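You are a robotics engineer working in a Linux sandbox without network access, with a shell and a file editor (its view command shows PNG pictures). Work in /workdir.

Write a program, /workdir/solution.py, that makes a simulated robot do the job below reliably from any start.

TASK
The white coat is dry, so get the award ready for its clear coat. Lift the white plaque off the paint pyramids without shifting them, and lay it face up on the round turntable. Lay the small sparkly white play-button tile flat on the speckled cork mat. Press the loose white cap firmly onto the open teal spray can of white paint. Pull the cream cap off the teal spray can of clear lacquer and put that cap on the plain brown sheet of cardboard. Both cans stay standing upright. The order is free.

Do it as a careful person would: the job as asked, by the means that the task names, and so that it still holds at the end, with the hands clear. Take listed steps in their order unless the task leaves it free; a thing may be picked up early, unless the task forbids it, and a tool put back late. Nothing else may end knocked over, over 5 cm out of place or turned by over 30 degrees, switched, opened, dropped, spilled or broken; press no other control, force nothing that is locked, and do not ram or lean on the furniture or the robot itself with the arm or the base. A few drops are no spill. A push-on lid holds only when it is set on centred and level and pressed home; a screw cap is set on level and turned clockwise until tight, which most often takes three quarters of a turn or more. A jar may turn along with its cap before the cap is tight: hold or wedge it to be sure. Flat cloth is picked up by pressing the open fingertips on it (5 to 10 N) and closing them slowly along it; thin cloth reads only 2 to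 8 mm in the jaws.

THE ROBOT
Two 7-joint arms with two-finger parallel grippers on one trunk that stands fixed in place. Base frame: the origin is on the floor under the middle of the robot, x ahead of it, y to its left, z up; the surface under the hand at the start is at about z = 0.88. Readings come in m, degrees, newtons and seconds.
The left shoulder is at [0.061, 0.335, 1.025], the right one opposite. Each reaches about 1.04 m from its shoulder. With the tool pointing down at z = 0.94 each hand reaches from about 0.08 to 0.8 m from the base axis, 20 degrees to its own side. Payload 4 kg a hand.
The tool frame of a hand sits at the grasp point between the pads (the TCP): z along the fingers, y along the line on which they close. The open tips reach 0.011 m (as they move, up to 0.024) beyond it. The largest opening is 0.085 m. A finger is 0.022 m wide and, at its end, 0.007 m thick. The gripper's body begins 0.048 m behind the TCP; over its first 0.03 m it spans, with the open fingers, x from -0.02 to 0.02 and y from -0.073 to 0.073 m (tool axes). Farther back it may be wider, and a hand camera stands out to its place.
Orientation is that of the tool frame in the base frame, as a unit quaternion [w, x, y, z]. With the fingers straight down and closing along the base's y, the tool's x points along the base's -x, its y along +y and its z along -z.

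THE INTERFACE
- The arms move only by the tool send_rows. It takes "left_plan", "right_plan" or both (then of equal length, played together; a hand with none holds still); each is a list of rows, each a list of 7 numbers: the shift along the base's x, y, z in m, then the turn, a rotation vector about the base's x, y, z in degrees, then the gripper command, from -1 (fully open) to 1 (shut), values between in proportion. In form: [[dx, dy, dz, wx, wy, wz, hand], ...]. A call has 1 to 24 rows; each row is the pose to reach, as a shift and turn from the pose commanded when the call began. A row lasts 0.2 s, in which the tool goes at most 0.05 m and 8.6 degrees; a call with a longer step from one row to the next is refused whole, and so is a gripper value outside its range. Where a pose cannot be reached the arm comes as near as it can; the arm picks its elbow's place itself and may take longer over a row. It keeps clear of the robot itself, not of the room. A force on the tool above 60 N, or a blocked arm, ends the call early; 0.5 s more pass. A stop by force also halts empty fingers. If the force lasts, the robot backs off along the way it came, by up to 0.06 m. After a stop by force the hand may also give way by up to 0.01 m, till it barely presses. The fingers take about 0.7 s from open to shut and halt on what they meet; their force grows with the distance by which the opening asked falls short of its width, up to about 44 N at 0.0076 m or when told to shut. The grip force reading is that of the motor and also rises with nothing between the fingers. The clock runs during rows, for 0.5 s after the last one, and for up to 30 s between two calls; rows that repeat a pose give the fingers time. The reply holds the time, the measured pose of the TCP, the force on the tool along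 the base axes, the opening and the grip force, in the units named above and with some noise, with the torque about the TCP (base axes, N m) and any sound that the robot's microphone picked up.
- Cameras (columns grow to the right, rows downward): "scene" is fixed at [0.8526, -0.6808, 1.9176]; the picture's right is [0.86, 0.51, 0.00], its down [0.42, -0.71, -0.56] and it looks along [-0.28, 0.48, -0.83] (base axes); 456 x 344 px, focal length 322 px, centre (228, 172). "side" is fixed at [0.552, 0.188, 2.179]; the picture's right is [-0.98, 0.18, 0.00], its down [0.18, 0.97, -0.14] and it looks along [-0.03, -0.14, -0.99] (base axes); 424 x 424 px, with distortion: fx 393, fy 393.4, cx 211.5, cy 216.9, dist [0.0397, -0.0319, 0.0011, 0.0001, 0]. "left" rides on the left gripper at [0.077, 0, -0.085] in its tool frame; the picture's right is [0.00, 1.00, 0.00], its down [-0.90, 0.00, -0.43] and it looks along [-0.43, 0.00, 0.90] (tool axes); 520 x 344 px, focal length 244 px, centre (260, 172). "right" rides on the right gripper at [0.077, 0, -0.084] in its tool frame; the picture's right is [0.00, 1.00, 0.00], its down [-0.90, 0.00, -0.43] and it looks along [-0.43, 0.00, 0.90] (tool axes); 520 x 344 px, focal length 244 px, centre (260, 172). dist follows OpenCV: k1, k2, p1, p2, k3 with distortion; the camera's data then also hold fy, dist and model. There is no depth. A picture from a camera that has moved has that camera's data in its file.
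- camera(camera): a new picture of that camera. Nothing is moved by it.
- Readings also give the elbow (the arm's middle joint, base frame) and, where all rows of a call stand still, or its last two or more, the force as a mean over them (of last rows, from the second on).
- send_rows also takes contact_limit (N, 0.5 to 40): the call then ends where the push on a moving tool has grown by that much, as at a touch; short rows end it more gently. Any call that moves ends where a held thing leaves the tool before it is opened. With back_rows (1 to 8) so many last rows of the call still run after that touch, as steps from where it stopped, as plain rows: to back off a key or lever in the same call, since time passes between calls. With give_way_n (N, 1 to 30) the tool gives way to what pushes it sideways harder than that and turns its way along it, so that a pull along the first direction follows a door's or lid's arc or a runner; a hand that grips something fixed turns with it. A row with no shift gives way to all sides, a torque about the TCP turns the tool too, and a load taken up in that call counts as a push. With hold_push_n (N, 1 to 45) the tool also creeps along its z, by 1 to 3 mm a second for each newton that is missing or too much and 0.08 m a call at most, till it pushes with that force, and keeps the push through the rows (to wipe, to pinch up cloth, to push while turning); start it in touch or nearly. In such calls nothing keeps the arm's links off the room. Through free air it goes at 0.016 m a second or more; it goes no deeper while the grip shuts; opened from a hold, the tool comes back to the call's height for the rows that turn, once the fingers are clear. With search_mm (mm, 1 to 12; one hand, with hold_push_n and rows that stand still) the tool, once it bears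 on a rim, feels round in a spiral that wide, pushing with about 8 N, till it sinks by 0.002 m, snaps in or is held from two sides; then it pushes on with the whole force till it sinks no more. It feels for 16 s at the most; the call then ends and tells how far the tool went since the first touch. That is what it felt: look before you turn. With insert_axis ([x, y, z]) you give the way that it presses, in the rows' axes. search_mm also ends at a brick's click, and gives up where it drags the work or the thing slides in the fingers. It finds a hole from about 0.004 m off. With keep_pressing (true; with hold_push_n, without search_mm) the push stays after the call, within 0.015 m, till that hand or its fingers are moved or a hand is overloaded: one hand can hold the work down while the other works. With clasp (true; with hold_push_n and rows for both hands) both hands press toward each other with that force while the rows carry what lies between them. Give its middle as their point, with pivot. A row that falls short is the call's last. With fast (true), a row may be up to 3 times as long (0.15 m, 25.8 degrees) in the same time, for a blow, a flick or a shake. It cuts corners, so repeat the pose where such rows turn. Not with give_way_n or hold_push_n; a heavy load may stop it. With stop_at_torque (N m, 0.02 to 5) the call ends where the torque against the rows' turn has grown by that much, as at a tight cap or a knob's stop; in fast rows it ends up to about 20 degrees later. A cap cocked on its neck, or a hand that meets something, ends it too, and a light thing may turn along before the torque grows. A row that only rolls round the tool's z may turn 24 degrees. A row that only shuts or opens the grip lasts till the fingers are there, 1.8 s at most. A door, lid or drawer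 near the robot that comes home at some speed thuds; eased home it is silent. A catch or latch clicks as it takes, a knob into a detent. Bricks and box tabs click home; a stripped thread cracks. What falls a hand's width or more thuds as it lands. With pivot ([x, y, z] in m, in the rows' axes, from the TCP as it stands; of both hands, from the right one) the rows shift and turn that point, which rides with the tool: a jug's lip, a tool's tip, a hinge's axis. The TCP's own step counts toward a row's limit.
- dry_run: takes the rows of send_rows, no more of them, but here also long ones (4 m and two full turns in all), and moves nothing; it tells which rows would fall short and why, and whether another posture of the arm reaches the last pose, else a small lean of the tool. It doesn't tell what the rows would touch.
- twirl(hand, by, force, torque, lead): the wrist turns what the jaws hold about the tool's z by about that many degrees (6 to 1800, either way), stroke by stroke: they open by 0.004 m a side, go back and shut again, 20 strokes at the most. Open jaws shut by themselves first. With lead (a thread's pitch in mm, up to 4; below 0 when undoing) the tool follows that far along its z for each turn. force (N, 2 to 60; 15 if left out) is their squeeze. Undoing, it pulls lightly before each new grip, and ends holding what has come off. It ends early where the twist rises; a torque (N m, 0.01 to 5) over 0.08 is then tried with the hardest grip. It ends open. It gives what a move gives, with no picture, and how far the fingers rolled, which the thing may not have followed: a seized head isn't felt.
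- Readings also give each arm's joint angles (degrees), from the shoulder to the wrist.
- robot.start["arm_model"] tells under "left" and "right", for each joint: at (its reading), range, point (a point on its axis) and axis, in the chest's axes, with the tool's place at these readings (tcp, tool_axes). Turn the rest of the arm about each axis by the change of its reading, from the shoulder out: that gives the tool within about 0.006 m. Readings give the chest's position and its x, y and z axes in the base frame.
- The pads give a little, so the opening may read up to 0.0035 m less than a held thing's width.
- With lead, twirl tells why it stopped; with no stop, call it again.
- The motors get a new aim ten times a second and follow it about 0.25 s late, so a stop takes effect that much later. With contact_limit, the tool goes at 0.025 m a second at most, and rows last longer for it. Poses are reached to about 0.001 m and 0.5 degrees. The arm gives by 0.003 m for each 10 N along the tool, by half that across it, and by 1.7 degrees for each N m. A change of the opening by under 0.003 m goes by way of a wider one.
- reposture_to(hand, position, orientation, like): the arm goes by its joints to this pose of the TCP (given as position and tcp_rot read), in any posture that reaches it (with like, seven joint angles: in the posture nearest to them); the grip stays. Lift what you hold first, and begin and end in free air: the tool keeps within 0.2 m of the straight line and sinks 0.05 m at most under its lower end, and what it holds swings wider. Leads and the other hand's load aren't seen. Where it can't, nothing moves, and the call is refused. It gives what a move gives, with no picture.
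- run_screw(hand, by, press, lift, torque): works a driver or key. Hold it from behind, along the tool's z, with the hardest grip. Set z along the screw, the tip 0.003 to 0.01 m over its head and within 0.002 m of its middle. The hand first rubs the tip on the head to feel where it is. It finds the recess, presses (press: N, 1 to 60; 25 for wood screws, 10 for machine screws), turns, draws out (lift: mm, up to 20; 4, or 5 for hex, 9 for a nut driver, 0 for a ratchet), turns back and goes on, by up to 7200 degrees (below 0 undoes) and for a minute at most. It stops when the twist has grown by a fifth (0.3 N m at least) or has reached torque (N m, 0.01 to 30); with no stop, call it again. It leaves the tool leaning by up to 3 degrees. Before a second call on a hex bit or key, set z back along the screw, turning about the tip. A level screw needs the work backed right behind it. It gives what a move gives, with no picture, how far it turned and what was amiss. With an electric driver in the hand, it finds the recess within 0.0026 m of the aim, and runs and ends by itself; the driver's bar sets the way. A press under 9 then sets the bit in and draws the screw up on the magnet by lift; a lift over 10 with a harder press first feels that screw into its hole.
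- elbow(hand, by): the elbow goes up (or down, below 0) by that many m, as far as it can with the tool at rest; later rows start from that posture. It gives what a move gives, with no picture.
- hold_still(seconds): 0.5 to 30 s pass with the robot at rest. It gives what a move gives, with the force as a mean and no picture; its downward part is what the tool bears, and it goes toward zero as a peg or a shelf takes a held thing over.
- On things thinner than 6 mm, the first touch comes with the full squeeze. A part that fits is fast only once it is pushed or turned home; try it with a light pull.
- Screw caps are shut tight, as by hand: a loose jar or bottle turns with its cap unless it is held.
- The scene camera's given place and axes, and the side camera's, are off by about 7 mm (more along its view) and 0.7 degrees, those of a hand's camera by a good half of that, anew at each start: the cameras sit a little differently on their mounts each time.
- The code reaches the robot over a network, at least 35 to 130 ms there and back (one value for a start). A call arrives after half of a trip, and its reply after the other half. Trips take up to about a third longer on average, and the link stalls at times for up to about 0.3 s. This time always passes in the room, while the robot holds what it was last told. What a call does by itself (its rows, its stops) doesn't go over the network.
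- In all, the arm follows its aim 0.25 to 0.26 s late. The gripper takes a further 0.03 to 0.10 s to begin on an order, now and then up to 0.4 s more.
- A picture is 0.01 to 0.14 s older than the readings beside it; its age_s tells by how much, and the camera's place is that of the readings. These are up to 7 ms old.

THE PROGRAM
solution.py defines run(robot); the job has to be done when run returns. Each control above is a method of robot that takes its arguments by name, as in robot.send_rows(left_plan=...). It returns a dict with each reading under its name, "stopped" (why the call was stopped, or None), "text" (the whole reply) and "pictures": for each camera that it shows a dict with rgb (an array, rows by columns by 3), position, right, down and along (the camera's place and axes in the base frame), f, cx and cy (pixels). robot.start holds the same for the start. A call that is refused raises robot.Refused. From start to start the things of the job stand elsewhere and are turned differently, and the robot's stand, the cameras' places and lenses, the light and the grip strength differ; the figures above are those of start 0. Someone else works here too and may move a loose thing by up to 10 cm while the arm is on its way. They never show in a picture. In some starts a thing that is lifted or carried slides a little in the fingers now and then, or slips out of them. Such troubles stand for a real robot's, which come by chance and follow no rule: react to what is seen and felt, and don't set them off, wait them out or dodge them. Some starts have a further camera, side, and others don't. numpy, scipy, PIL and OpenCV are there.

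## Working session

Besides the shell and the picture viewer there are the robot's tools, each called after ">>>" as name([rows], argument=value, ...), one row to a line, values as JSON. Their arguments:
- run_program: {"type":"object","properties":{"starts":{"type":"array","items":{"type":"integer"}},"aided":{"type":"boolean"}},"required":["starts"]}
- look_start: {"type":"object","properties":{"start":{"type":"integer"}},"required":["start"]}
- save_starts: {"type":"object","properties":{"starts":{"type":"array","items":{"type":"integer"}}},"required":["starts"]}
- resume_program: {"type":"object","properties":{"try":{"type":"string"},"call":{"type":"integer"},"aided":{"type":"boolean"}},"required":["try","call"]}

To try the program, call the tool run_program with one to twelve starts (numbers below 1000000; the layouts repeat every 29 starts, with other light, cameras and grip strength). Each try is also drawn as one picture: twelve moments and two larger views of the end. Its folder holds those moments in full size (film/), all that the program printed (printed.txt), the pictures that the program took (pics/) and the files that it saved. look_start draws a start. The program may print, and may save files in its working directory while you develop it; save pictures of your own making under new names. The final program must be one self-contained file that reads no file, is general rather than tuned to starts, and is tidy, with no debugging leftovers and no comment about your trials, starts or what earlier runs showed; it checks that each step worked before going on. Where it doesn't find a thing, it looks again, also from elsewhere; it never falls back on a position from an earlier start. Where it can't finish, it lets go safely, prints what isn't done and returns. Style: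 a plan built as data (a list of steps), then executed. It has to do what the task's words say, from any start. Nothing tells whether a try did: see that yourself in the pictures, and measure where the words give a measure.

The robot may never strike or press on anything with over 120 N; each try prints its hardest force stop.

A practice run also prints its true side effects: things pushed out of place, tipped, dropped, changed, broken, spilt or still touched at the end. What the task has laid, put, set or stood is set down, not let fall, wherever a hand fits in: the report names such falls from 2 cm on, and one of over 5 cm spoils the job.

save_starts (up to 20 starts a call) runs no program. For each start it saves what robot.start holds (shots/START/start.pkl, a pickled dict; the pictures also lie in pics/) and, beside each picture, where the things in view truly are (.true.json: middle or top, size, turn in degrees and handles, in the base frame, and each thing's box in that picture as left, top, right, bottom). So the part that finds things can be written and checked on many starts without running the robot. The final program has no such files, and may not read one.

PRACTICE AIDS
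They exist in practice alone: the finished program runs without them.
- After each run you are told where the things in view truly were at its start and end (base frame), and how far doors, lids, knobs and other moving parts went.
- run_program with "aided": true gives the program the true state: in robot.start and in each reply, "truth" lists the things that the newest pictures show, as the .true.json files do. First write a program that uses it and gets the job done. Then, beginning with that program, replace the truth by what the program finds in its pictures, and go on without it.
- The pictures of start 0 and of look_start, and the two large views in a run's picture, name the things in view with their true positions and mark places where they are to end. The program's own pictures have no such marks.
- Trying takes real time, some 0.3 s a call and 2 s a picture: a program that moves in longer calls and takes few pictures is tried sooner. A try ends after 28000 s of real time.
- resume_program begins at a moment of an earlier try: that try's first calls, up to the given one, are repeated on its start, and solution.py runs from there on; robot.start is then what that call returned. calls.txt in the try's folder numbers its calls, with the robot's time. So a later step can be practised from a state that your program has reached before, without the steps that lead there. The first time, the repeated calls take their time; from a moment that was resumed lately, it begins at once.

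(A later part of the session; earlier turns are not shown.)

>>> run_program(starts=[3,8,14,15,17,23,26,28,36,41], aided=true)

```text
start 3: the program ran to its end; ended at 173 s after 147 calls; force stops 0; side effects: none; picture: runs/008_start3/film.png
truly, at the start (base frame, m): painted plaque middle [0.539, -0.023, 0.936], turned -90.0 degrees; turntable top [0.41, -0.25, 0.909], turned -90.0 degrees; opal play button middle [0.524, 0.139, 0.883], turned 6.0 degrees; cork mat top [0.407, 0.429, 0.885], turned -86.0 degrees; white paint spray can middle [0.624, 0.298, 0.97], turned 25.0 degrees; lacquer spray can middle [0.762, -0.325, 0.97], turned 71.0 degrees; cardboard scrap middle [0.511, -0.533, 0.881], turned 15.0 degrees; white paint nozzle middle [0.624, 0.298, 1.072], slid to -0.0 (shut 0.0, open 0.003); spray can cap middle [0.39, 0.2, 0.905], turned -90.0 degrees; paint pyramid middle [0.493, -0.085, 0.903], turned -79.0 degrees; cork mat middle [0.407, 0.429, 0.882], turned -84.0 degrees; paint pyramid middle [0.476, 0.02, 0.903], turned -91.0 degrees; turntable plate middle [0.41, -0.25, 0.902], turned to 0.0 degrees (shut 0.0, open 360.0); paint pyramid middle [0.617, -0.084, 0.903], turned -82.0 degrees; paint pyramid middle [0.598, 0.03, 0.903], turned -52.0 degrees; used tape loop middle [0.571, -0.284, 0.888], turned -95.0 degrees
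truly, at the end (base frame, m): painted plaque middle [0.411, -0.25, 0.918], turned -90.0 degrees; turntable top [0.41, -0.25, 0.909], turned -90.0 degrees; opal play button middle [0.407, 0.429, 0.888], turned 15.0 degrees; cork mat top [0.407, 0.429, 0.885], turned -86.0 degrees; white paint spray can middle [0.624, 0.298, 0.97], turned 25.0 degrees; lacquer spray can middle [0.762, -0.325, 0.97], turned 71.0 degrees; cardboard scrap middle [0.511, -0.533, 0.881], turned 15.0 degrees; cork mat middle [0.407, 0.429, 0.882], turned -84.0 degrees; mixing cup middle [0.575, 0.565, 0.908], turned -90.0 degrees
truly, parts that move: white paint nozzle slides from 0 (shut) to 3 (open) mm: -0 at the start, -0 to -0 on the way, -0 at the end; turntable plate turns from 0 (shut) to 360 (open) degrees: 0 at the start, 0 to 0 on the way, -0 at the end; glue gun switch slides from 0 (shut) to 8 (open) mm: 0 at the start, 0 to 0 on the way, 0 at the end; glue gun trigger slides from 0 (shut) to 10 (open) mm: -0 at the start, -0 to -0 on the way, -0 at the end
trouble: cream cap the right hand was stopped: stopped in row 20 (right hand): the held thing left the tool; the commanded pose is now the measured one

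start 8: the program ran to its end; ended at 149 s after 131 calls; force stops 0; side effects: none; picture: runs/008_start8/film.png
truly, at the start (base frame, m): painted plaque middle [0.589, -0.073, 0.936], turned -90.0 degrees; turntable top [0.46, -0.3, 0.909], turned -90.0 degrees; opal play button middle [0.349, 0.082, 0.883], turned 78.0 degrees; cork mat top [0.442, 0.577, 0.885], turned 77.0 degrees; white paint spray can middle [0.57, 0.199, 0.97], turned -74.0 degrees; lacquer spray can middle [0.784, -0.495, 0.97], turned 54.0 degrees; cardboard scrap middle [0.506, -0.534, 0.881], turned 98.0 degrees; white paint nozzle middle [0.57, 0.199, 1.072], slid to -0.0 (shut 0.0, open 0.003); spray can cap middle [0.44, 0.15, 0.905], turned -90.0 degrees; turntable plate middle [0.46, -0.3, 0.902], turned to 0.0 degrees (shut 0.0, open 360.0); paint pyramid middle [0.543, -0.135, 0.903], turned -79.0 degrees; paint pyramid middle [0.526, -0.03, 0.903], turned -91.0 degrees; paint pyramid middle [0.648, -0.02, 0.903], turned -52.0 degrees; paint pyramid middle [0.667, -0.134, 0.903], turned -82.0 degrees
truly, at the end (base frame, m): painted plaque middle [0.46, -0.3, 0.918], turned -90.0 degrees; turntable top [0.46, -0.3, 0.909], turned -90.0 degrees; opal play button middle [0.443, 0.578, 0.888], turned 122.0 degrees; cork mat top [0.442, 0.577, 0.885], turned 77.0 degrees; white paint spray can middle [0.57, 0.199, 0.97], turned -73.0 degrees; lacquer spray can middle [0.71, -0.408, 0.97], turned 42.0 degrees; cardboard scrap middle [0.506, -0.534, 0.881], turned 98.0 degrees; used tape loop middle [0.621, -0.334, 0.888], turned -95.0 degrees; spray can cap middle [0.71, -0.408, 1.061], turned 42.0 degrees; turntable plate middle [0.46, -0.3, 0.902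], turned to -0.0 degrees (shut 0.0, open 360.0); paint pyramid middle [0.543, -0.135, 0.903], turned -79.0 degrees; paint pyramid middle [0.667, -0.134, 0.903], turned -82.0 degrees; cork mat middle [0.442, 0.577, 0.882], turned 79.0 degrees; paint pyramid middle [0.526, -0.03, 0.903], turned -91.0 degrees; paint pyramid middle [0.648, -0.02, 0.903], turned -52.0 degrees; bag of rags middle [0.939, -0.608, 1.01]
truly, parts that move: white paint nozzle slides from 0 (shut) to 3 (open) mm: -0 at the start, -0 to -0 on the way, -0 at the end; turntable plate turns from 0 (shut) to 360 (open) degrees: 0 at the start, 0 to 0 on the way, -0 at the end
trouble: cream cap the right hand finds no way to where it is needed
 last):
  File "solution.py", line 785, in run
    try: _run(robot)
         ~~~~^^^^^^^
  File "solution.py", line 744, in run
    arm.go(arm.drawn_in(arm.pose.backed(0.08)))
    ~~~~~~^^^^^^^^^^^^^^^^^^^^^^^^^^^^^^^^^^^^^
  File "solution.py", line 230, in go
    raise Trouble(f"the {self.name} hand did not get where it was sent")
<run_path>.Trouble: the right hand did not get where it was sent

start 14: the program ran to its end; ended at 190 s after 149 calls; force stops 0; side effects: none; picture: runs/008_start14/film.png
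truly, at the start (base frame, m): painted plaque middle [0.539, -0.023, 0.936], turned -90.0 degrees; turntable top [0.41, -0.25, 0.909], turned -90.0 degrees; opal play button middle [0.328, 0.086, 0.883], turned -163.0 degrees; cork mat top [0.372, 0.585, 0.885], turned -16.0 degrees; white paint spray can middle [0.372, 0.304, 0.97], turned -92.0 degrees; lacquer spray can middle [0.678, -0.18, 0.97], turned 159.0 degrees; cardboard scrap middle [0.551, -0.625, 0.881], turned -48.0 degrees; white paint nozzle middle [0.372, 0.304, 1.072], slid to -0.0 (shut 0.0, open 0.003); paint pyramid middle [0.493, -0.085, 0.903], turned -79.0 degrees; paint pyramid middle [0.476, 0.02, 0.903], turned -91.0 degrees; turntable plate middle [0.41, -0.25, 0.902], turned to 0.0 degrees (shut 0.0, open 360.0); spray can cap middle [0.39, 0.2, 0.905], turned -90.0 degrees; spray can cap middle [0.678, -0.18, 1.061], turned 159.0 degrees; paint pyramid middle [0.617, -0.084, 0.903], turned -82.0 degrees; paint pyramid middle [0.598, 0.03, 0.903], turned -52.0 degrees; used tape loop middle [0.571, -0.284, 0.888], turned -95.0 degrees
truly, at the end (base frame, m): painted plaque middle [0.411, -0.25, 0.918], turned -90.0 degrees; turntable top [0.41, -0.25, 0.909], turned -90.0 degrees; opal play button middle [0.372, 0.584, 0.888], turned -171.0 degrees; cork mat top [0.372, 0.585, 0.885], turned -16.0 degrees; white paint spray can middle [0.372, 0.303, 0.97], turned -91.0 degrees; lacquer spray can middle [0.678, -0.18, 0.97], turned 159.0 degrees; cardboard scrap middle [0.551, -0.625, 0.881], turned -48.0 degrees; white paint nozzle middle [0.372, 0.303, 1.072], slid to -0.0 (shut 0.0, open 0.003); cork mat middle [0.372, 0.585, 0.882], turned -15.0 degrees; spray can cap middle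 [0.372, 0.303, 1.061], turned -88.0 degrees; spray can cap middle [0.552, -0.626, 0.906], turned 159.0 degrees; mixing cup middle [0.575, 0.565, 0.908], turned -90.0 degrees
truly, parts that move: white paint nozzle slides from 0 (shut) to 3 (open) mm: -0 at the start, -0 to -0 on the way, -0 at the end; turntable plate turns from 0 (shut) to 360 (open) degrees: 0 at the start, -0.3 to 0 on the way, -0.3 at the end; glue gun switch slides from 0 (shut) to 8 (open) mm: 0 at the start, 0 to 0 on the way, 0 at the end; glue gun trigger slides from 0 (shut) to 10 (open) mm: -0 at the start, -0 to -0 on the way, -0 at the end

start 15: the program ran to its end; ended at 182 s after 145 calls; force stops 0; side effects: opal play button was let fall 3 cm into its place; picture: runs/008_start15/film.png
truly, at the start (base frame, m): painted plaque middle [0.539, -0.073, 0.936], turned -90.0 degrees; turntable top [0.41, -0.3, 0.909], turned -90.0 degrees; opal play button middle [0.328, 0.053, 0.883], turned 79.0 degrees; cork mat top [0.381, 0.367, 0.885], turned -97.0 degrees; white paint spray can middle [0.539, 0.125, 0.97], turned 90.0 degrees; lacquer spray can middle [0.753, -0.317, 0.97], turned -90.0 degrees; cardboard scrap middle [0.43, -0.737, 0.881], turned -45.0 degrees; white paint nozzle middle [0.539, 0.125, 1.072], slid to -0.0 (shut 0.0, open 0.003); turntable plate middle [0.41, -0.3, 0.902], turned to 0.0 degrees (shut 0.0, open 360.0); spray can cap middle [0.39, 0.15, 0.905], turned -90.0 degrees; paint pyramid middle [0.493, -0.135, 0.903], turned -79.0 degrees; paint pyramid middle [0.476, -0.03, 0.903], turned -91.0 degrees; used tape loop middle [0.571, -0.333, 0.888], turned -95.0 degrees; paint pyramid middle [0.617, -0.134, 0.903],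 turned -82.0 degrees; spray can cap middle [0.753, -0.317, 1.061], turned -90.0 degrees; paint pyramid middle [0.598, -0.02, 0.903], turned -52.0 degrees
truly, at the end (base frame, m): painted plaque middle [0.41, -0.3, 0.918], turned -90.0 degrees; turntable top [0.41, -0.3, 0.909], turned -90.0 degrees; opal play button middle [0.328, 0.053, 0.883], turned 79.0 degrees; cork mat top [0.381, 0.367, 0.885], turned -97.0 degrees; white paint spray can middle [0.539, 0.125, 0.97], turned 90.0 degrees; lacquer spray can middle [0.753, -0.317, 0.97], turned -90.0 degrees; cardboard scrap middle [0.43, -0.737, 0.881], turned -45.0 degrees; cork mat middle [0.381, 0.367, 0.882], turned -96.0 degrees; mixing cup middle [0.575, 0.515, 0.908], turned -90.0 degrees; resin mould middle [0.59, 0.675, 0.888], turned -90.0 degrees; turntable plate middle [0.41, -0.3, 0.902], turned to 0.1 degrees (shut 0.0, open 360.0); spray can cap middle [0.587, -0.744, 0.906], turned -136.0 degrees
truly, parts that move: white paint nozzle slides from 0 (shut) to 3 (open) mm: -0 at the start, -0 to -0 on the way, -0 at the end; turntable plate turns from 0 (shut) to 360 (open) degrees: 0 at the start, 0 to 0.1 on the way, 0.1 at the end; glue gun switch slides from 0 (shut) to 8 (open) mm: 0 at the start, 0 to 0 on the way, 0 at the end
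trouble: white cap the left hand was stopped: stopped in row 11 (left hand): the held thing left the tool; the commanded pose is now the measured one
trouble: tile the left hand finds no way to where it is needed
trouble: cream cap the right hand was stopped: stopped in row 20 (right hand): the held thing left the tool; the commanded pose is now the measured one

start 17: the program ran to its end; ended at 177 s after 151 calls; force stops 0; side effects: opal play button was let fall 2 cm into its place; picture: runs/008_start17/film.png
truly, at the start (base frame, m): painted plaque middle [0.439, 0.077, 0.936], turned -90.0 degrees; turntable top [0.31, -0.15, 0.909], turned -90.0 degrees; opal play button middle [0.261, 0.181, 0.883], turned 0.0 degrees; cork mat top [0.287, 0.541, 0.885], turned 92.0 degrees; white paint spray can middle [0.534, 0.272, 0.97], turned 50.0 degrees; lacquer spray can middle [0.466, -0.506, 0.97], turned -130.0 degrees; cardboard scrap middle [0.297, -0.548, 0.881], turned -8.0 degrees; white paint nozzle middle [0.534, 0.272, 1.072], slid to -0.0 (shut 0.0, open 0.003); turntable plate middle [0.31, -0.15, 0.902], turned to 0.0 degrees (shut 0.0, open 360.0); paint pyramid middle [0.393, 0.015, 0.903], turned -79.0 degrees; paint pyramid middle [0.376, 0.12, 0.903], turned -91.0 degrees; spray can cap middle [0.29, 0.3, 0.905], turned -90.0 degrees; paint pyramid middle [0.498, 0.13, 0.903], turned -52.0 degrees; used tape loop middle [0.471, -0.183, 0.888], turned -95.0 degrees; paint pyramid middle [0.517, 0.016, 0.903], turned -82.0 degrees; cork mat middle [0.287, 0.541, 0.882], turned 94.0 degrees
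truly, at the end (base frame, m): painted plaque middle [0.311, -0.149, 0.918], turned -90.0 degrees; turntable top [0.31, -0.15, 0.909], turned -90.0 degrees; opal play button middle [0.267, 0.264, 0.883], turned 4.0 degrees; cork mat top [0.287, 0.541, 0.885], turned 92.0 degrees; white paint spray can middle [0.533, 0.271, 0.97], turned 52.0 degrees; lacquer spray can middle [0.466, -0.506, 0.97], turned -130.0 degrees; cardboard scrap middle [0.297, -0.548, 0.881], turned -8.0 degrees; lacquer nozzle middle [0.466, -0.506, 1.072], slid to -0.0 (shut 0.0, open 0.003); spray can cap middle [0.332, -0.529, 0.906], turned 170.0 degrees; cork mat middle [0.287, 0.541, 0.882], turned 94.0 degrees; mixing cup middle [0.475, 0.665, 0.908], turned -90.0 degrees; spray can cap middle [0.235, -0.95, 1.061], turned -75.0 degrees; spray can cap middle [0.533, 0.271, 1.061], turned -53.0 degrees; grey primer spray can middle [0.235, -0.95, 0.97], turned -75.0 degrees; resin mould middle [0.49, 0.825, 0.888], turned -90.0 degrees; hot glue gun middle [0.624, 0.715, 0.949], turned -180.0 degrees
truly, parts that move: white paint nozzle slides from 0 (shut) to 3 (open) mm: -0 at the start, -0 to -0 on the way, -0 at the end; turntable plate turns from 0 (shut) to 360 (open) degrees: 0 at the start, 0 to 0.1 on the way, 0 at the end; glue gun switch slides from 0 (shut) to 8 (open) mm: 0 at the start, 0 to 0 on the way, 0 at the end; glue gun trigger slides from 0 (shut) to 10 (open) mm: -0 at the start, -0 to -0 on the way, -0 at the end; lacquer nozzle slides from 0 (shut) to 3 (open) mm: -0 at the start, -0 to -0 on the way, -0 at the end
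trouble: tile the left hand was stopped: stopped in row 9 (left hand): the held thing left the tool; the commanded pose is now the measured one
trouble: cream cap the right hand was stopped: stopped in row 17 (right hand): the held thing left the tool; the commanded pose is now the measured one

start 23: the program ran to its end; ended at 146 s after 131 calls; force stops 0; side effects: none; picture: runs/008_start23/film.png
truly, at the start (base frame, m): painted plaque middle [0.489, -0.073, 0.936], turned -90.0 degrees; turntable top [0.36, -0.3, 0.909], turned -90.0 degrees; opal play button middle [0.3, 0.06, 0.883], turned -11.0 degrees; cork mat top [0.42, 0.36, 0.885], turned -92.0 degrees; white paint spray can middle [0.604, 0.137, 0.97], turned 52.0 degrees; lacquer spray can middle [0.596, -0.597, 0.97], turned -134.0 degrees; cardboard scrap middle [0.322, -0.624, 0.881], turned 59.0 degrees; spray can cap middle [0.34, 0.15, 0.905], turned -90.0 degrees; white paint nozzle middle [0.604, 0.137, 1.072], slid to -0.0 (shut 0.0, open 0.003); paint pyramid middle [0.426, -0.03, 0.903], turned -91.0 degrees; turntable plate middle [0.36, -0.3, 0.902], turned to 0.0 degrees (shut 0.0, open 360.0); paint pyramid middle [0.548, -0.02, 0.903], turned -52.0 degrees; paint pyramid middle [0.443, -0.135, 0.903], turned -79.0 degrees; cork mat middle [0.42, 0.36, 0.882], turned -90.0 degrees; used tape loop middle [0.521, -0.334, 0.888], turned -95.0 degrees; paint pyramid middle [0.567, -0.134, 0.903], turned -82.0 degrees
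truly, at the end (base frame, m): painted plaque middle [0.361, -0.3, 0.918], turned -90.0 degrees; turntable top [0.36, -0.3, 0.909], turned -90.0 degrees; opal play button middle [0.42, 0.36, 0.888], turned 4.0 degrees; cork mat top [0.42, 0.36, 0.885], turned -92.0 degrees; white paint spray can middle [0.604, 0.137, 0.97], turned 52.0 degrees; lacquer spray can middle [0.552, -0.52, 0.97], turned -134.0 degrees; cardboard scrap middle [0.322, -0.624, 0.881], turned 59.0 degrees; spray can cap middle [0.552, -0.52, 1.061], turned -134.0 degrees; used tape loop middle [0.521, -0.334, 0.888], turned -95.0 degrees; turntable plate middle [0.36, -0.3, 0.902], turned to 0.2 degrees (shut 0.0, open 360.0); bag of rags middle [0.839, -0.608, 1.01]; mixing cup middle [0.525, 0.515, 0.908], turned -90.0 degrees; paint pyramid middle [0.443, -0.135, 0.903], turned -79.0 degrees; resin mould middle [0.54, 0.675, 0.888], turned -90.0 degrees; paint pyramid middle [0.567, -0.134, 0.903], turned -82.0 degrees; cork mat middle [0.42, 0.36, 0.882], turned -90.0 degrees
truly, parts that move: white paint nozzle slides from 0 (shut) to 3 (open) mm: -0 at the start, -0 to -0 on the way, -0 at the end; turntable plate turns from 0 (shut) to 360 (open) degrees: 0 at the start, 0 to 0.2 on the way, 0.2 at the end; glue gun switch slides from 0 (shut) to 8 (open) mm: 0 at the start, 0 to 0 on the way, 0 at the end; glue gun trigger slides from 0 (shut) to 10 (open) mm: -0 at the start, -0 to -0 on the way, -0 at the end
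trouble: cream cap the right hand finds no way to where it is needed
 last):
  File "solution.py", line 785, in run
    try: _run(robot)
         ~~~~^^^^^^^
  File "solution.py", line 744, in run
    arm.go(arm.drawn_in(arm.pose.backed(0.08)))
    ~~~~~~^^^^^^^^^^^^^^^^^^^^^^^^^^^^^^^^^^^^^
  File "solution.py", line 230, in go
    raise Trouble(f"the {self.name} hand did not get where it was sent")
<run_path>.Trouble: the right hand did not get where it was sent

start 26: the program ran to its end; ended at 157 s after 137 calls; force stops 0; side effects: none; picture: runs/008_start26/film.png
truly, at the start (base frame, m): painted plaque middle [0.589, -0.023, 0.936], turned -90.0 degrees; turntable top [0.46, -0.25, 0.909], turned -90.0 degrees; opal play button middle [0.426, 0.1, 0.883], turned 60.0 degrees; cork mat top [0.483, 0.364, 0.885], turned 175.0 degrees; white paint spray can middle [0.72, 0.208, 0.97], turned -171.0 degrees; lacquer spray can middle [0.651, -0.625, 0.97], turned -36.0 degrees; cardboard scrap middle [0.463, -0.677, 0.881], turned -5.0 degrees; turntable plate middle [0.46, -0.25, 0.902], turned to 0.0 degrees (shut 0.0, open 360.0); spray can cap middle [0.44, 0.2, 0.905], turned -90.0 degrees; paint pyramid middle [0.526, 0.02, 0.903], turned -91.0 degrees; paint pyramid middle [0.543, -0.085, 0.903], turned -79.0 degrees; used tape loop middle [0.621, -0.283, 0.888], turned -95.0 degrees; white paint nozzle middle [0.72, 0.208, 1.072], slid to -0.0 (shut 0.0, open 0.003); cork mat middle [0.483, 0.364, 0.882], turned 177.0 degrees; paint pyramid middle [0.667, -0.084, 0.903], turned -82.0 degrees; paint pyramid middle [0.648, 0.03, 0.903], turned -52.0 degrees
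truly, at the end (base frame, m): painted plaque middle [0.461, -0.25, 0.918], turned -90.0 degrees; turntable top [0.46, -0.25, 0.909], turned -90.0 degrees; opal play button middle [0.479, 0.324, 0.888], turned 89.0 degrees; cork mat top [0.483, 0.364, 0.885], turned 175.0 degrees; white paint spray can middle [0.719, 0.207, 0.97], turned -170.0 degrees; lacquer spray can middle [0.576, -0.505, 0.97], turned -36.0 degrees; cardboard scrap middle [0.463, -0.677, 0.881], turned -5.0 degrees; spray can cap middle [0.576, -0.505, 1.061], turned -36.0 degrees; turntable plate middle [0.46, -0.25, 0.902], turned to 0.3 degrees (shut 0.0, open 360.0); used tape loop middle [0.621, -0.283, 0.888], turned -95.0 degrees; cork mat middle [0.483, 0.364, 0.882], turned 177.0 degrees
truly, parts that move: turntable plate turns from 0 (shut) to 360 (open) degrees: 0 at the start, 0 to 0.3 on the way, 0.3 at the end; white paint nozzle slides from 0 (shut) to 3 (open) mm: -0 at the start, -0 to -0 on the way, -0 at the end; glue gun switch slides from 0 (shut) to 8 (open) mm: 0 at the start, 0 to 0 on the way, 0 at the end; glue gun trigger slides from 0 (shut) to 10 (open) mm: -0 at the start, -0 to -0 on the way, -0 at the end
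trouble: tile the left hand was stopped: stopped in row 13 (left hand): the held thing left the tool; the commanded pose is now the measured one
trouble: cream cap the right hand finds no way to where it is needed
 last):
  File "solution.py", line 785, in run
    try: _run(robot)
         ~~~~^^^^^^^
  File "solution.py", line 744, in run
    arm.go(arm.drawn_in(arm.pose.backed(0.08)))
    ~~~~~~^^^^^^^^^^^^^^^^^^^^^^^^^^^^^^^^^^^^^
  File "solution.py", line 230, in go
    raise Trouble(f"the {self.name} hand did not get where it was sent")
<run_path>.Trouble: the right hand did not get where it was sent

start 28: the program ran to its end; ended at 146 s after 129 calls; force stops 0; side effects: lacquer can was pushed out of place; picture: runs/008_start28/film.png
truly, at the start (base frame, m): painted plaque middle [0.489, -0.073, 0.936], turned -90.0 degrees; turntable top [0.36, -0.3, 0.909], turned -90.0 degrees; opal play button middle [0.262, 0.049, 0.883], turned -13.0 degrees; cork mat top [0.33, 0.459, 0.885], turned 2.0 degrees; white paint spray can middle [0.449, 0.128, 0.97], turned 75.0 degrees; lacquer spray can middle [0.672, -0.626, 0.97], turned -44.0 degrees; cardboard scrap middle [0.428, -0.683, 0.881], turned -106.0 degrees; white paint nozzle middle [0.449, 0.128, 1.072], slid to -0.0 (shut 0.0, open 0.003); spray can cap middle [0.34, 0.15, 0.905], turned -90.0 degrees; turntable plate middle [0.36, -0.3, 0.902], turned to 0.0 degrees (shut 0.0, open 360.0); paint pyramid middle [0.443, -0.135, 0.903], turned -79.0 degrees; paint pyramid middle [0.426, -0.03, 0.903], turned -91.0 degrees; used tape loop middle [0.521, -0.333, 0.888], turned -95.0 degrees; paint pyramid middle [0.567, -0.134, 0.903], turned -82.0 degrees; paint pyramid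 middle [0.548, -0.02, 0.903], turned -52.0 degrees
truly, at the end (base frame, m): painted plaque middle [0.361, -0.3, 0.918], turned -90.0 degrees; turntable top [0.36, -0.3, 0.909], turned -90.0 degrees; opal play button middle [0.33, 0.458, 0.888], turned -5.0 degrees; cork mat top [0.33, 0.459, 0.885], turned 1.0 degrees; white paint spray can middle [0.448, 0.13, 0.97], turned 72.0 degrees; lacquer spray can middle [0.59, -0.496, 0.97], turned -44.0 degrees; cardboard scrap middle [0.428, -0.683, 0.881], turned -106.0 degrees; spray can cap middle [0.59, -0.496, 1.061], turned -44.0 degrees; used tape loop middle [0.521, -0.333, 0.888], turned -95.0 degrees; turntable plate middle [0.36, -0.3, 0.902], turned to -0.1 degrees (shut 0.0, open 360.0); bag of rags middle [0.839, -0.608, 1.01]; cork mat middle [0.33, 0.459, 0.882], turned 3.0 degrees; paint pyramid middle [0.567, -0.134, 0.903], turned -82.0 degrees; mixing cup middle [0.525, 0.515, 0.908], turned -90.0 degrees; paint pyramid middle [0.443, -0.135, 0.903], turned -79.0 degrees; resin mould middle [0.54, 0.675, 0.888], turned -90.0 degrees
truly, parts that move: white paint nozzle slides from 0 (shut) to 3 (open) mm: -0 at the start, -0 to -0 on the way, -0 at the end; turntable plate turns from 0 (shut) to 360 (open) degrees: 0 at the start, -0.1 to 0 on the way, -0.1 at the end; glue gun switch slides from 0 (shut) to 8 (open) mm: 0 at the start, 0 to 0 on the way, 0 at the end
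trouble: cream cap the right hand did not get where it was sent
 last):
  File "solution.py", line 785, in run
    try: _run(robot)
         ~~~~^^^^^^^
  File "solution.py", line 744, in run
    arm.go(arm.drawn_in(arm.pose.backed(0.08)))
    ~~~~~~^^^^^^^^^^^^^^^^^^^^^^^^^^^^^^^^^^^^^
  File "solution.py", line 230, in go
    raise Trouble(f"the {self.name} hand did not get where it was sent")
<run_path>.Trouble: the right hand did not get where it was sent

start 36: the program ran to its end; ended at 180 s after 149 calls; force stops 0; side effects: none; picture: runs/008_start36/film.png
truly, at the start (base frame, m): painted plaque middle [0.439, 0.077, 0.936], turned -90.0 degrees; turntable top [0.31, -0.15, 0.909], turned -90.0 degrees; opal play button middle [0.218, 0.197, 0.883], turned 109.0 degrees; cork mat top [0.28, 0.533, 0.885], turned 115.0 degrees; white paint spray can middle [0.629, 0.357, 0.97], turned 108.0 degrees; lacquer spray can middle [0.502, -0.479, 0.97], turned 161.0 degrees; cardboard scrap middle [0.306, -0.467, 0.881], turned 98.0 degrees; paint pyramid middle [0.517, 0.016, 0.903], turned -82.0 degrees; paint pyramid middle [0.393, 0.015, 0.903], turned -79.0 degrees; used tape loop middle [0.471, -0.184, 0.888], turned -95.0 degrees; turntable plate middle [0.31, -0.15, 0.902], turned to 0.0 degrees (shut 0.0, open 360.0); paint pyramid middle [0.376, 0.12, 0.903], turned -91.0 degrees; paint pyramid middle [0.498, 0.13, 0.903], turned -52.0 degrees; spray can cap middle [0.29, 0.3, 0.905], turned -90.0 degrees; white paint nozzle middle [0.629, 0.357, 1.072], slid to -0.0 (shut 0.0, open 0.003); spray can cap middle [0.502, -0.479, 1.061], turned 161.0 degrees
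truly, at the end (base frame, m): painted plaque middle [0.311, -0.15, 0.918], turned -90.0 degrees; turntable top [0.31, -0.15, 0.909], turned -90.0 degrees; opal play button middle [0.279, 0.533, 0.888], turned 132.0 degrees; cork mat top [0.28, 0.533, 0.885], turned 115.0 degrees; white paint spray can middle [0.629, 0.357, 0.97], turned 109.0 degrees; lacquer spray can middle [0.501, -0.479, 0.97], turned 161.0 degrees; cardboard scrap middle [0.306, -0.467, 0.881], turned 98.0 degrees; lacquer nozzle middle [0.501, -0.479, 1.072], slid to -0.0 (shut 0.0, open 0.003); spray can cap middle [0.306, -0.467, 0.906], turned 106.0 degrees; cork mat middle [0.28, 0.533, 0.882], turned 116.0 degrees; mixing cup middle [0.475, 0.665, 0.908], turned -90.0 degrees; spray can cap middle [0.235, -0.95, 1.061], turned -75.0 degrees; white paint nozzle middle [0.629, 0.357, 1.072], slid to -0.0 (shut 0.0, open 0.003); spray can cap middle [0.629, 0.357, 1.061], turned -109.0 degrees; grey primer spray can middle [0.235, -0.95, 0.97], turned -75.0 degrees; resin mould middle [0.49, 0.825, 0.888], turned -90.0 degrees
truly, parts that move: turntable plate turns from 0 (shut) to 360 (open) degrees: 0 at the start, -0.1 to 0 on the way, -0.1 at the end; white paint nozzle slides from 0 (shut) to 3 (open) mm: -0 at the start, -0 to -0 on the way, -0 at the end; glue gun switch slides from 0 (shut) to 8 (open) mm: 0 at the start, 0 to 0 on the way, 0 at the end; glue gun trigger slides from 0 (shut) to 10 (open) mm: -0 at the start, -0 to -0 on the way, -0 at the end; lacquer nozzle slides from 0 (shut) to 3 (open) mm: -0 at the start, -0 to -0 on the way, -0 at the end

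start 41: the program ran to its end; ended at 178 s after 146 calls; force stops 0; side effects: none; picture: runs/008_start41/film.png
truly, at the start (base frame, m): painted plaque middle [0.589, 0.027, 0.936], turned -90.0 degrees; turntable top [0.46, -0.2, 0.909], turned -90.0 degrees; opal play button middle [0.355, 0.193, 0.883], turned 100.0 degrees; cork mat top [0.44, 0.514, 0.885], turned -107.0 degrees; white paint spray can middle [0.779, 0.141, 0.97], turned -95.0 degrees; lacquer spray can middle [0.687, -0.154, 0.97], turned 66.0 degrees; cardboard scrap middle [0.446, -0.557, 0.881], turned -129.0 degrees; turntable plate middle [0.46, -0.2, 0.902], turned to 0.0 degrees (shut 0.0, open 360.0); spray can cap middle [0.44, 0.25, 0.905], turned -90.0 degrees; paint pyramid middle [0.543, -0.035, 0.903], turned -79.0 degrees; spray can cap middle [0.687, -0.154, 1.061], turned 66.0 degrees; paint pyramid middle [0.526, 0.07, 0.903], turned -91.0 degrees; used tape loop middle [0.621, -0.234, 0.888], turned -95.0 degrees; paint pyramid middle [0.667, -0.034, 0.903], turned -82.0 degrees; paint pyramid middle [0.648, 0.08, 0.903], turned -52.0 degrees
truly, at the end (base frame, m): painted plaque middle [0.46, -0.199, 0.918], turned -90.0 degrees; turntable top [0.46, -0.2, 0.909], turned -90.0 degrees; opal play button middle [0.357, 0.194, 0.883], turned 99.0 degrees; cork mat top [0.44, 0.514, 0.885], turned -107.0 degrees; white paint spray can middle [0.778, 0.141, 0.97], turned -95.0 degrees; lacquer spray can middle [0.687, -0.154, 0.97], turned 66.0 degrees; cardboard scrap middle [0.446, -0.557, 0.881], turned -129.0 degrees; spray can cap middle [0.447, -0.556, 0.906], turned 61.0 degrees; cork mat middle [0.44, 0.514, 0.882], turned -105.0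 degrees; mixing cup middle [0.625, 0.615, 0.908], turned -90.0 degrees
truly, parts that move: turntable plate turns from 0 (shut) to 360 (open) degrees: 0 at the start, -0.1 to 0 on the way, -0 at the end; white paint nozzle slides from 0 (shut) to 3 (open) mm: -0 at the start, -0 to -0 on the way, -0 at the end
trouble: tile the left hand was stopped: stopped in row 4 (left hand): the held thing left the tool; the commanded pose is now the measured one
```

```bash
cd /workdir/runs; for n in 3 15 17 26 41; do echo "== $n"; grep -B3 -A3 "held thing left" 008_start$n/trace.txt | sed 's/ T\[[^]]*\]//; s/ J\[[^]]*\]//; s/stopped in row/row/; s/; the commanded.*//; s/take<look_in_hand<check_load/inhand/' | grep -v "^ *[0-9.]* [LR]  n0" | cut -c1-230; done
```

```text
== 3
 156.3 L go<travel<park<pull_cap_off n6 p[0.3004, 0.5994, 1.2102] F[0.2, -0.7, -0.5] op0.0853  
 157.1 R go<lay<pull_cap_off n1 p[0.7612, -0.3248, 1.1378] F[-0.1, -0.3, -0.3] op0.0651  
#42 camera right inhand<lay<pull_cap_off cream cap
 162.7 R go<travel<carry<lay<pull_cap_off n20 p[0.5096, -0.5338, 1.0658] F[0.9, -0.4, -1.3] op0.0003 thud row 20 (right hand): the held thing left the tool
#43 camera right take None [spray can cap [0.762, -0.325, 1.13]->[0.643, -0.547, 0.906] yaw 74.0 tilt 179]
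== 15
  63.3 L set_opening<close_on<take<press_cap_on n2 p[0.39, 0.1501, 0.9162] F[-0.3, 0.9, 2.1] op0.0656  
  64.5 L go<press_cap_on n3 p[0.3891, 0.151, 0.9457] F[-0.1, 0.2, -0.2] op0.0656  
#22 camera left inhand<press_cap_on white cap [spray can capW [0.39, 0.15, 0.905]->[0.389, 0.151, 0.935] yaw -90.0 tilt 0]
  68.2 L go<travel<carry<press_cap_on n11 p[0.4845, 0.151, 1.1305] F[0.6, -0.5, -0.3] op0.0001 thud row 11 (left hand): the held thing left the tool
#23 camera left take None [spray can capW [0.389, 0.151, 0.935]->[0.459, 0.126, 0.905] yaw -122.0 tilt 0]
--
 163.9 L go<travel<park<pull_cap_off n6 p[0.3001, 0.5982, 1.2091] F[-0.3, 0.7, 0.2] op0.085  
 164.7 R go<lay<pull_cap_off n1 p[0.7527, -0.3174, 1.138] F[-0.3, 0.6, 0.1] op0.0633  
#39 camera right inhand<lay<pull_cap_off cream cap
 171.3 R go<travel<carry<lay<pull_cap_off n20 p[0.4598, -0.6882, 1.1482] F[0.3, 0.2, 0.7] op0.0002 thud row 20 (right hand): the held thing left the tool
#40 camera right take None [spray can cap [0.753, -0.317, 1.13]->[0.587, -0.744, 0.906] yaw -136.0 tilt 178] [spray can cap [0.587, -0.744, 0.906]->[0.335, -1.1, 1.061] yaw -75.0 tilt 0]
== 17
  98.9 L set_opening<close_on<take<lay_tile n2 p[0.2613, 0.1822, 0.8984] F[0.0, 0.6, 0.7] op0.065  
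 100.3 L go<lay<lay_tile n4 p[0.263, 0.1814, 0.9281] F[0.6, -0.3, -0.8] op0.065  
#30 camera left inhand<lay<lay_tile tile [opal play button [0.261, 0.181, 0.883]->[0.263, 0.181, 0.912] yaw 0.0 tilt 0] [spray can cap [0.235, -0.95, 1.061]->[0.466, -0.506, 1.061] yaw -130.0 tilt 0] [spray can cap [0.466, -0.506,
 103.2 L go<travel<carry<lay<lay_tile n15 p[0.2713, 0.3431, 0.9332] F[-1.2, -1.1, 0.2] op0.0001  row 9 (left hand): the held thing left the tool
#31 camera left take None [opal play button [0.263, 0.181, 0.912]->[0.267, 0.264, 0.883] yaw 4.0 tilt 0] [spray can cap [0.235, -0.95, 1.061]->[0.466, -0.506, 1.061] yaw -130.0 tilt 0] [spray can cap [0.466, -0.506, 1.061]->[0.235
--
 161.4 L go<travel<park<pull_cap_off n8 p[0.2973, 0.6006, 1.2115] F[0.6, -0.1, 0.6] op0.0854  
 162.2 R go<lay<pull_cap_off n1 p[0.4663, -0.507, 1.1369] F[0.2, 1.0, 0.2] op0.0652  
#41 camera right inhand<lay<pull_cap_off cream cap
 166.9 R go<travel<carry<lay<pull_cap_off n20 p[0.2973, -0.5507, 1.0995] F[1.7, -1.4, -1.2] op0.0 thud row 17 (right hand): the held thing left the tool
#42 camera right take None [spray can cap [0.465, -0.506, 1.129]->[0.332, -0.529, 0.906] yaw 170.0 tilt 0] [spray can cap [0.332, -0.529, 0.906]->[0.235, -0.95, 1.061] yaw -75.0 tilt 0]
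== 26
 104.8 L set_opening<close_on<take<lay_tile n2 p[0.3833, 0.0308, 0.8978] F[-1.5, 0.4, 0.3] op0.0646  
 106.2 L go<lay<lay_tile n4 p[0.3852, 0.0306, 0.9275] F[-0.6, 0.0, -0.9] op0.0646  
#31 camera left inhand<lay<lay_tile tile [opal play button [0.384, 0.031, 0.883]->[0.385, 0.031, 0.913] yaw 58.0 tilt 0]
 110.2 L go<travel<carry<lay<lay_tile n13 p[0.4768, 0.3462, 0.929] F[0.0, -0.4, 0.9] op0.0  row 13 (left hand): the held thing left the tool
#32 camera left take None [opal play button [0.385, 0.031, 0.913]->[0.479, 0.324, 0.888] yaw 89.0 tilt 0]
== 41
#29 camera left take<close_on<take<lay_tile tile
 100.3 L set_opening<close_on<take<lay_tile n2 p[0.356, 0.193, 0.8976] F[0.6, -1.0, -0.4] op0.0694  
 102.0 L set_opening<close_on<take<lay_tile n2 p[0.356, 0.193, 0.8981] F[0.5, -0.1, -0.2] op0.0647  
 104.1 L go<lay<lay_tile n4 p[0.3569, 0.1926, 0.9272] F[0.4, -0.3, 0.1] op0.0  row 4 (left hand): the held thing left the tool
#30 camera left take None [opal play button [0.355, 0.193, 0.883]->[0.357, 0.194, 0.883] yaw 99.0 tilt 0]
```

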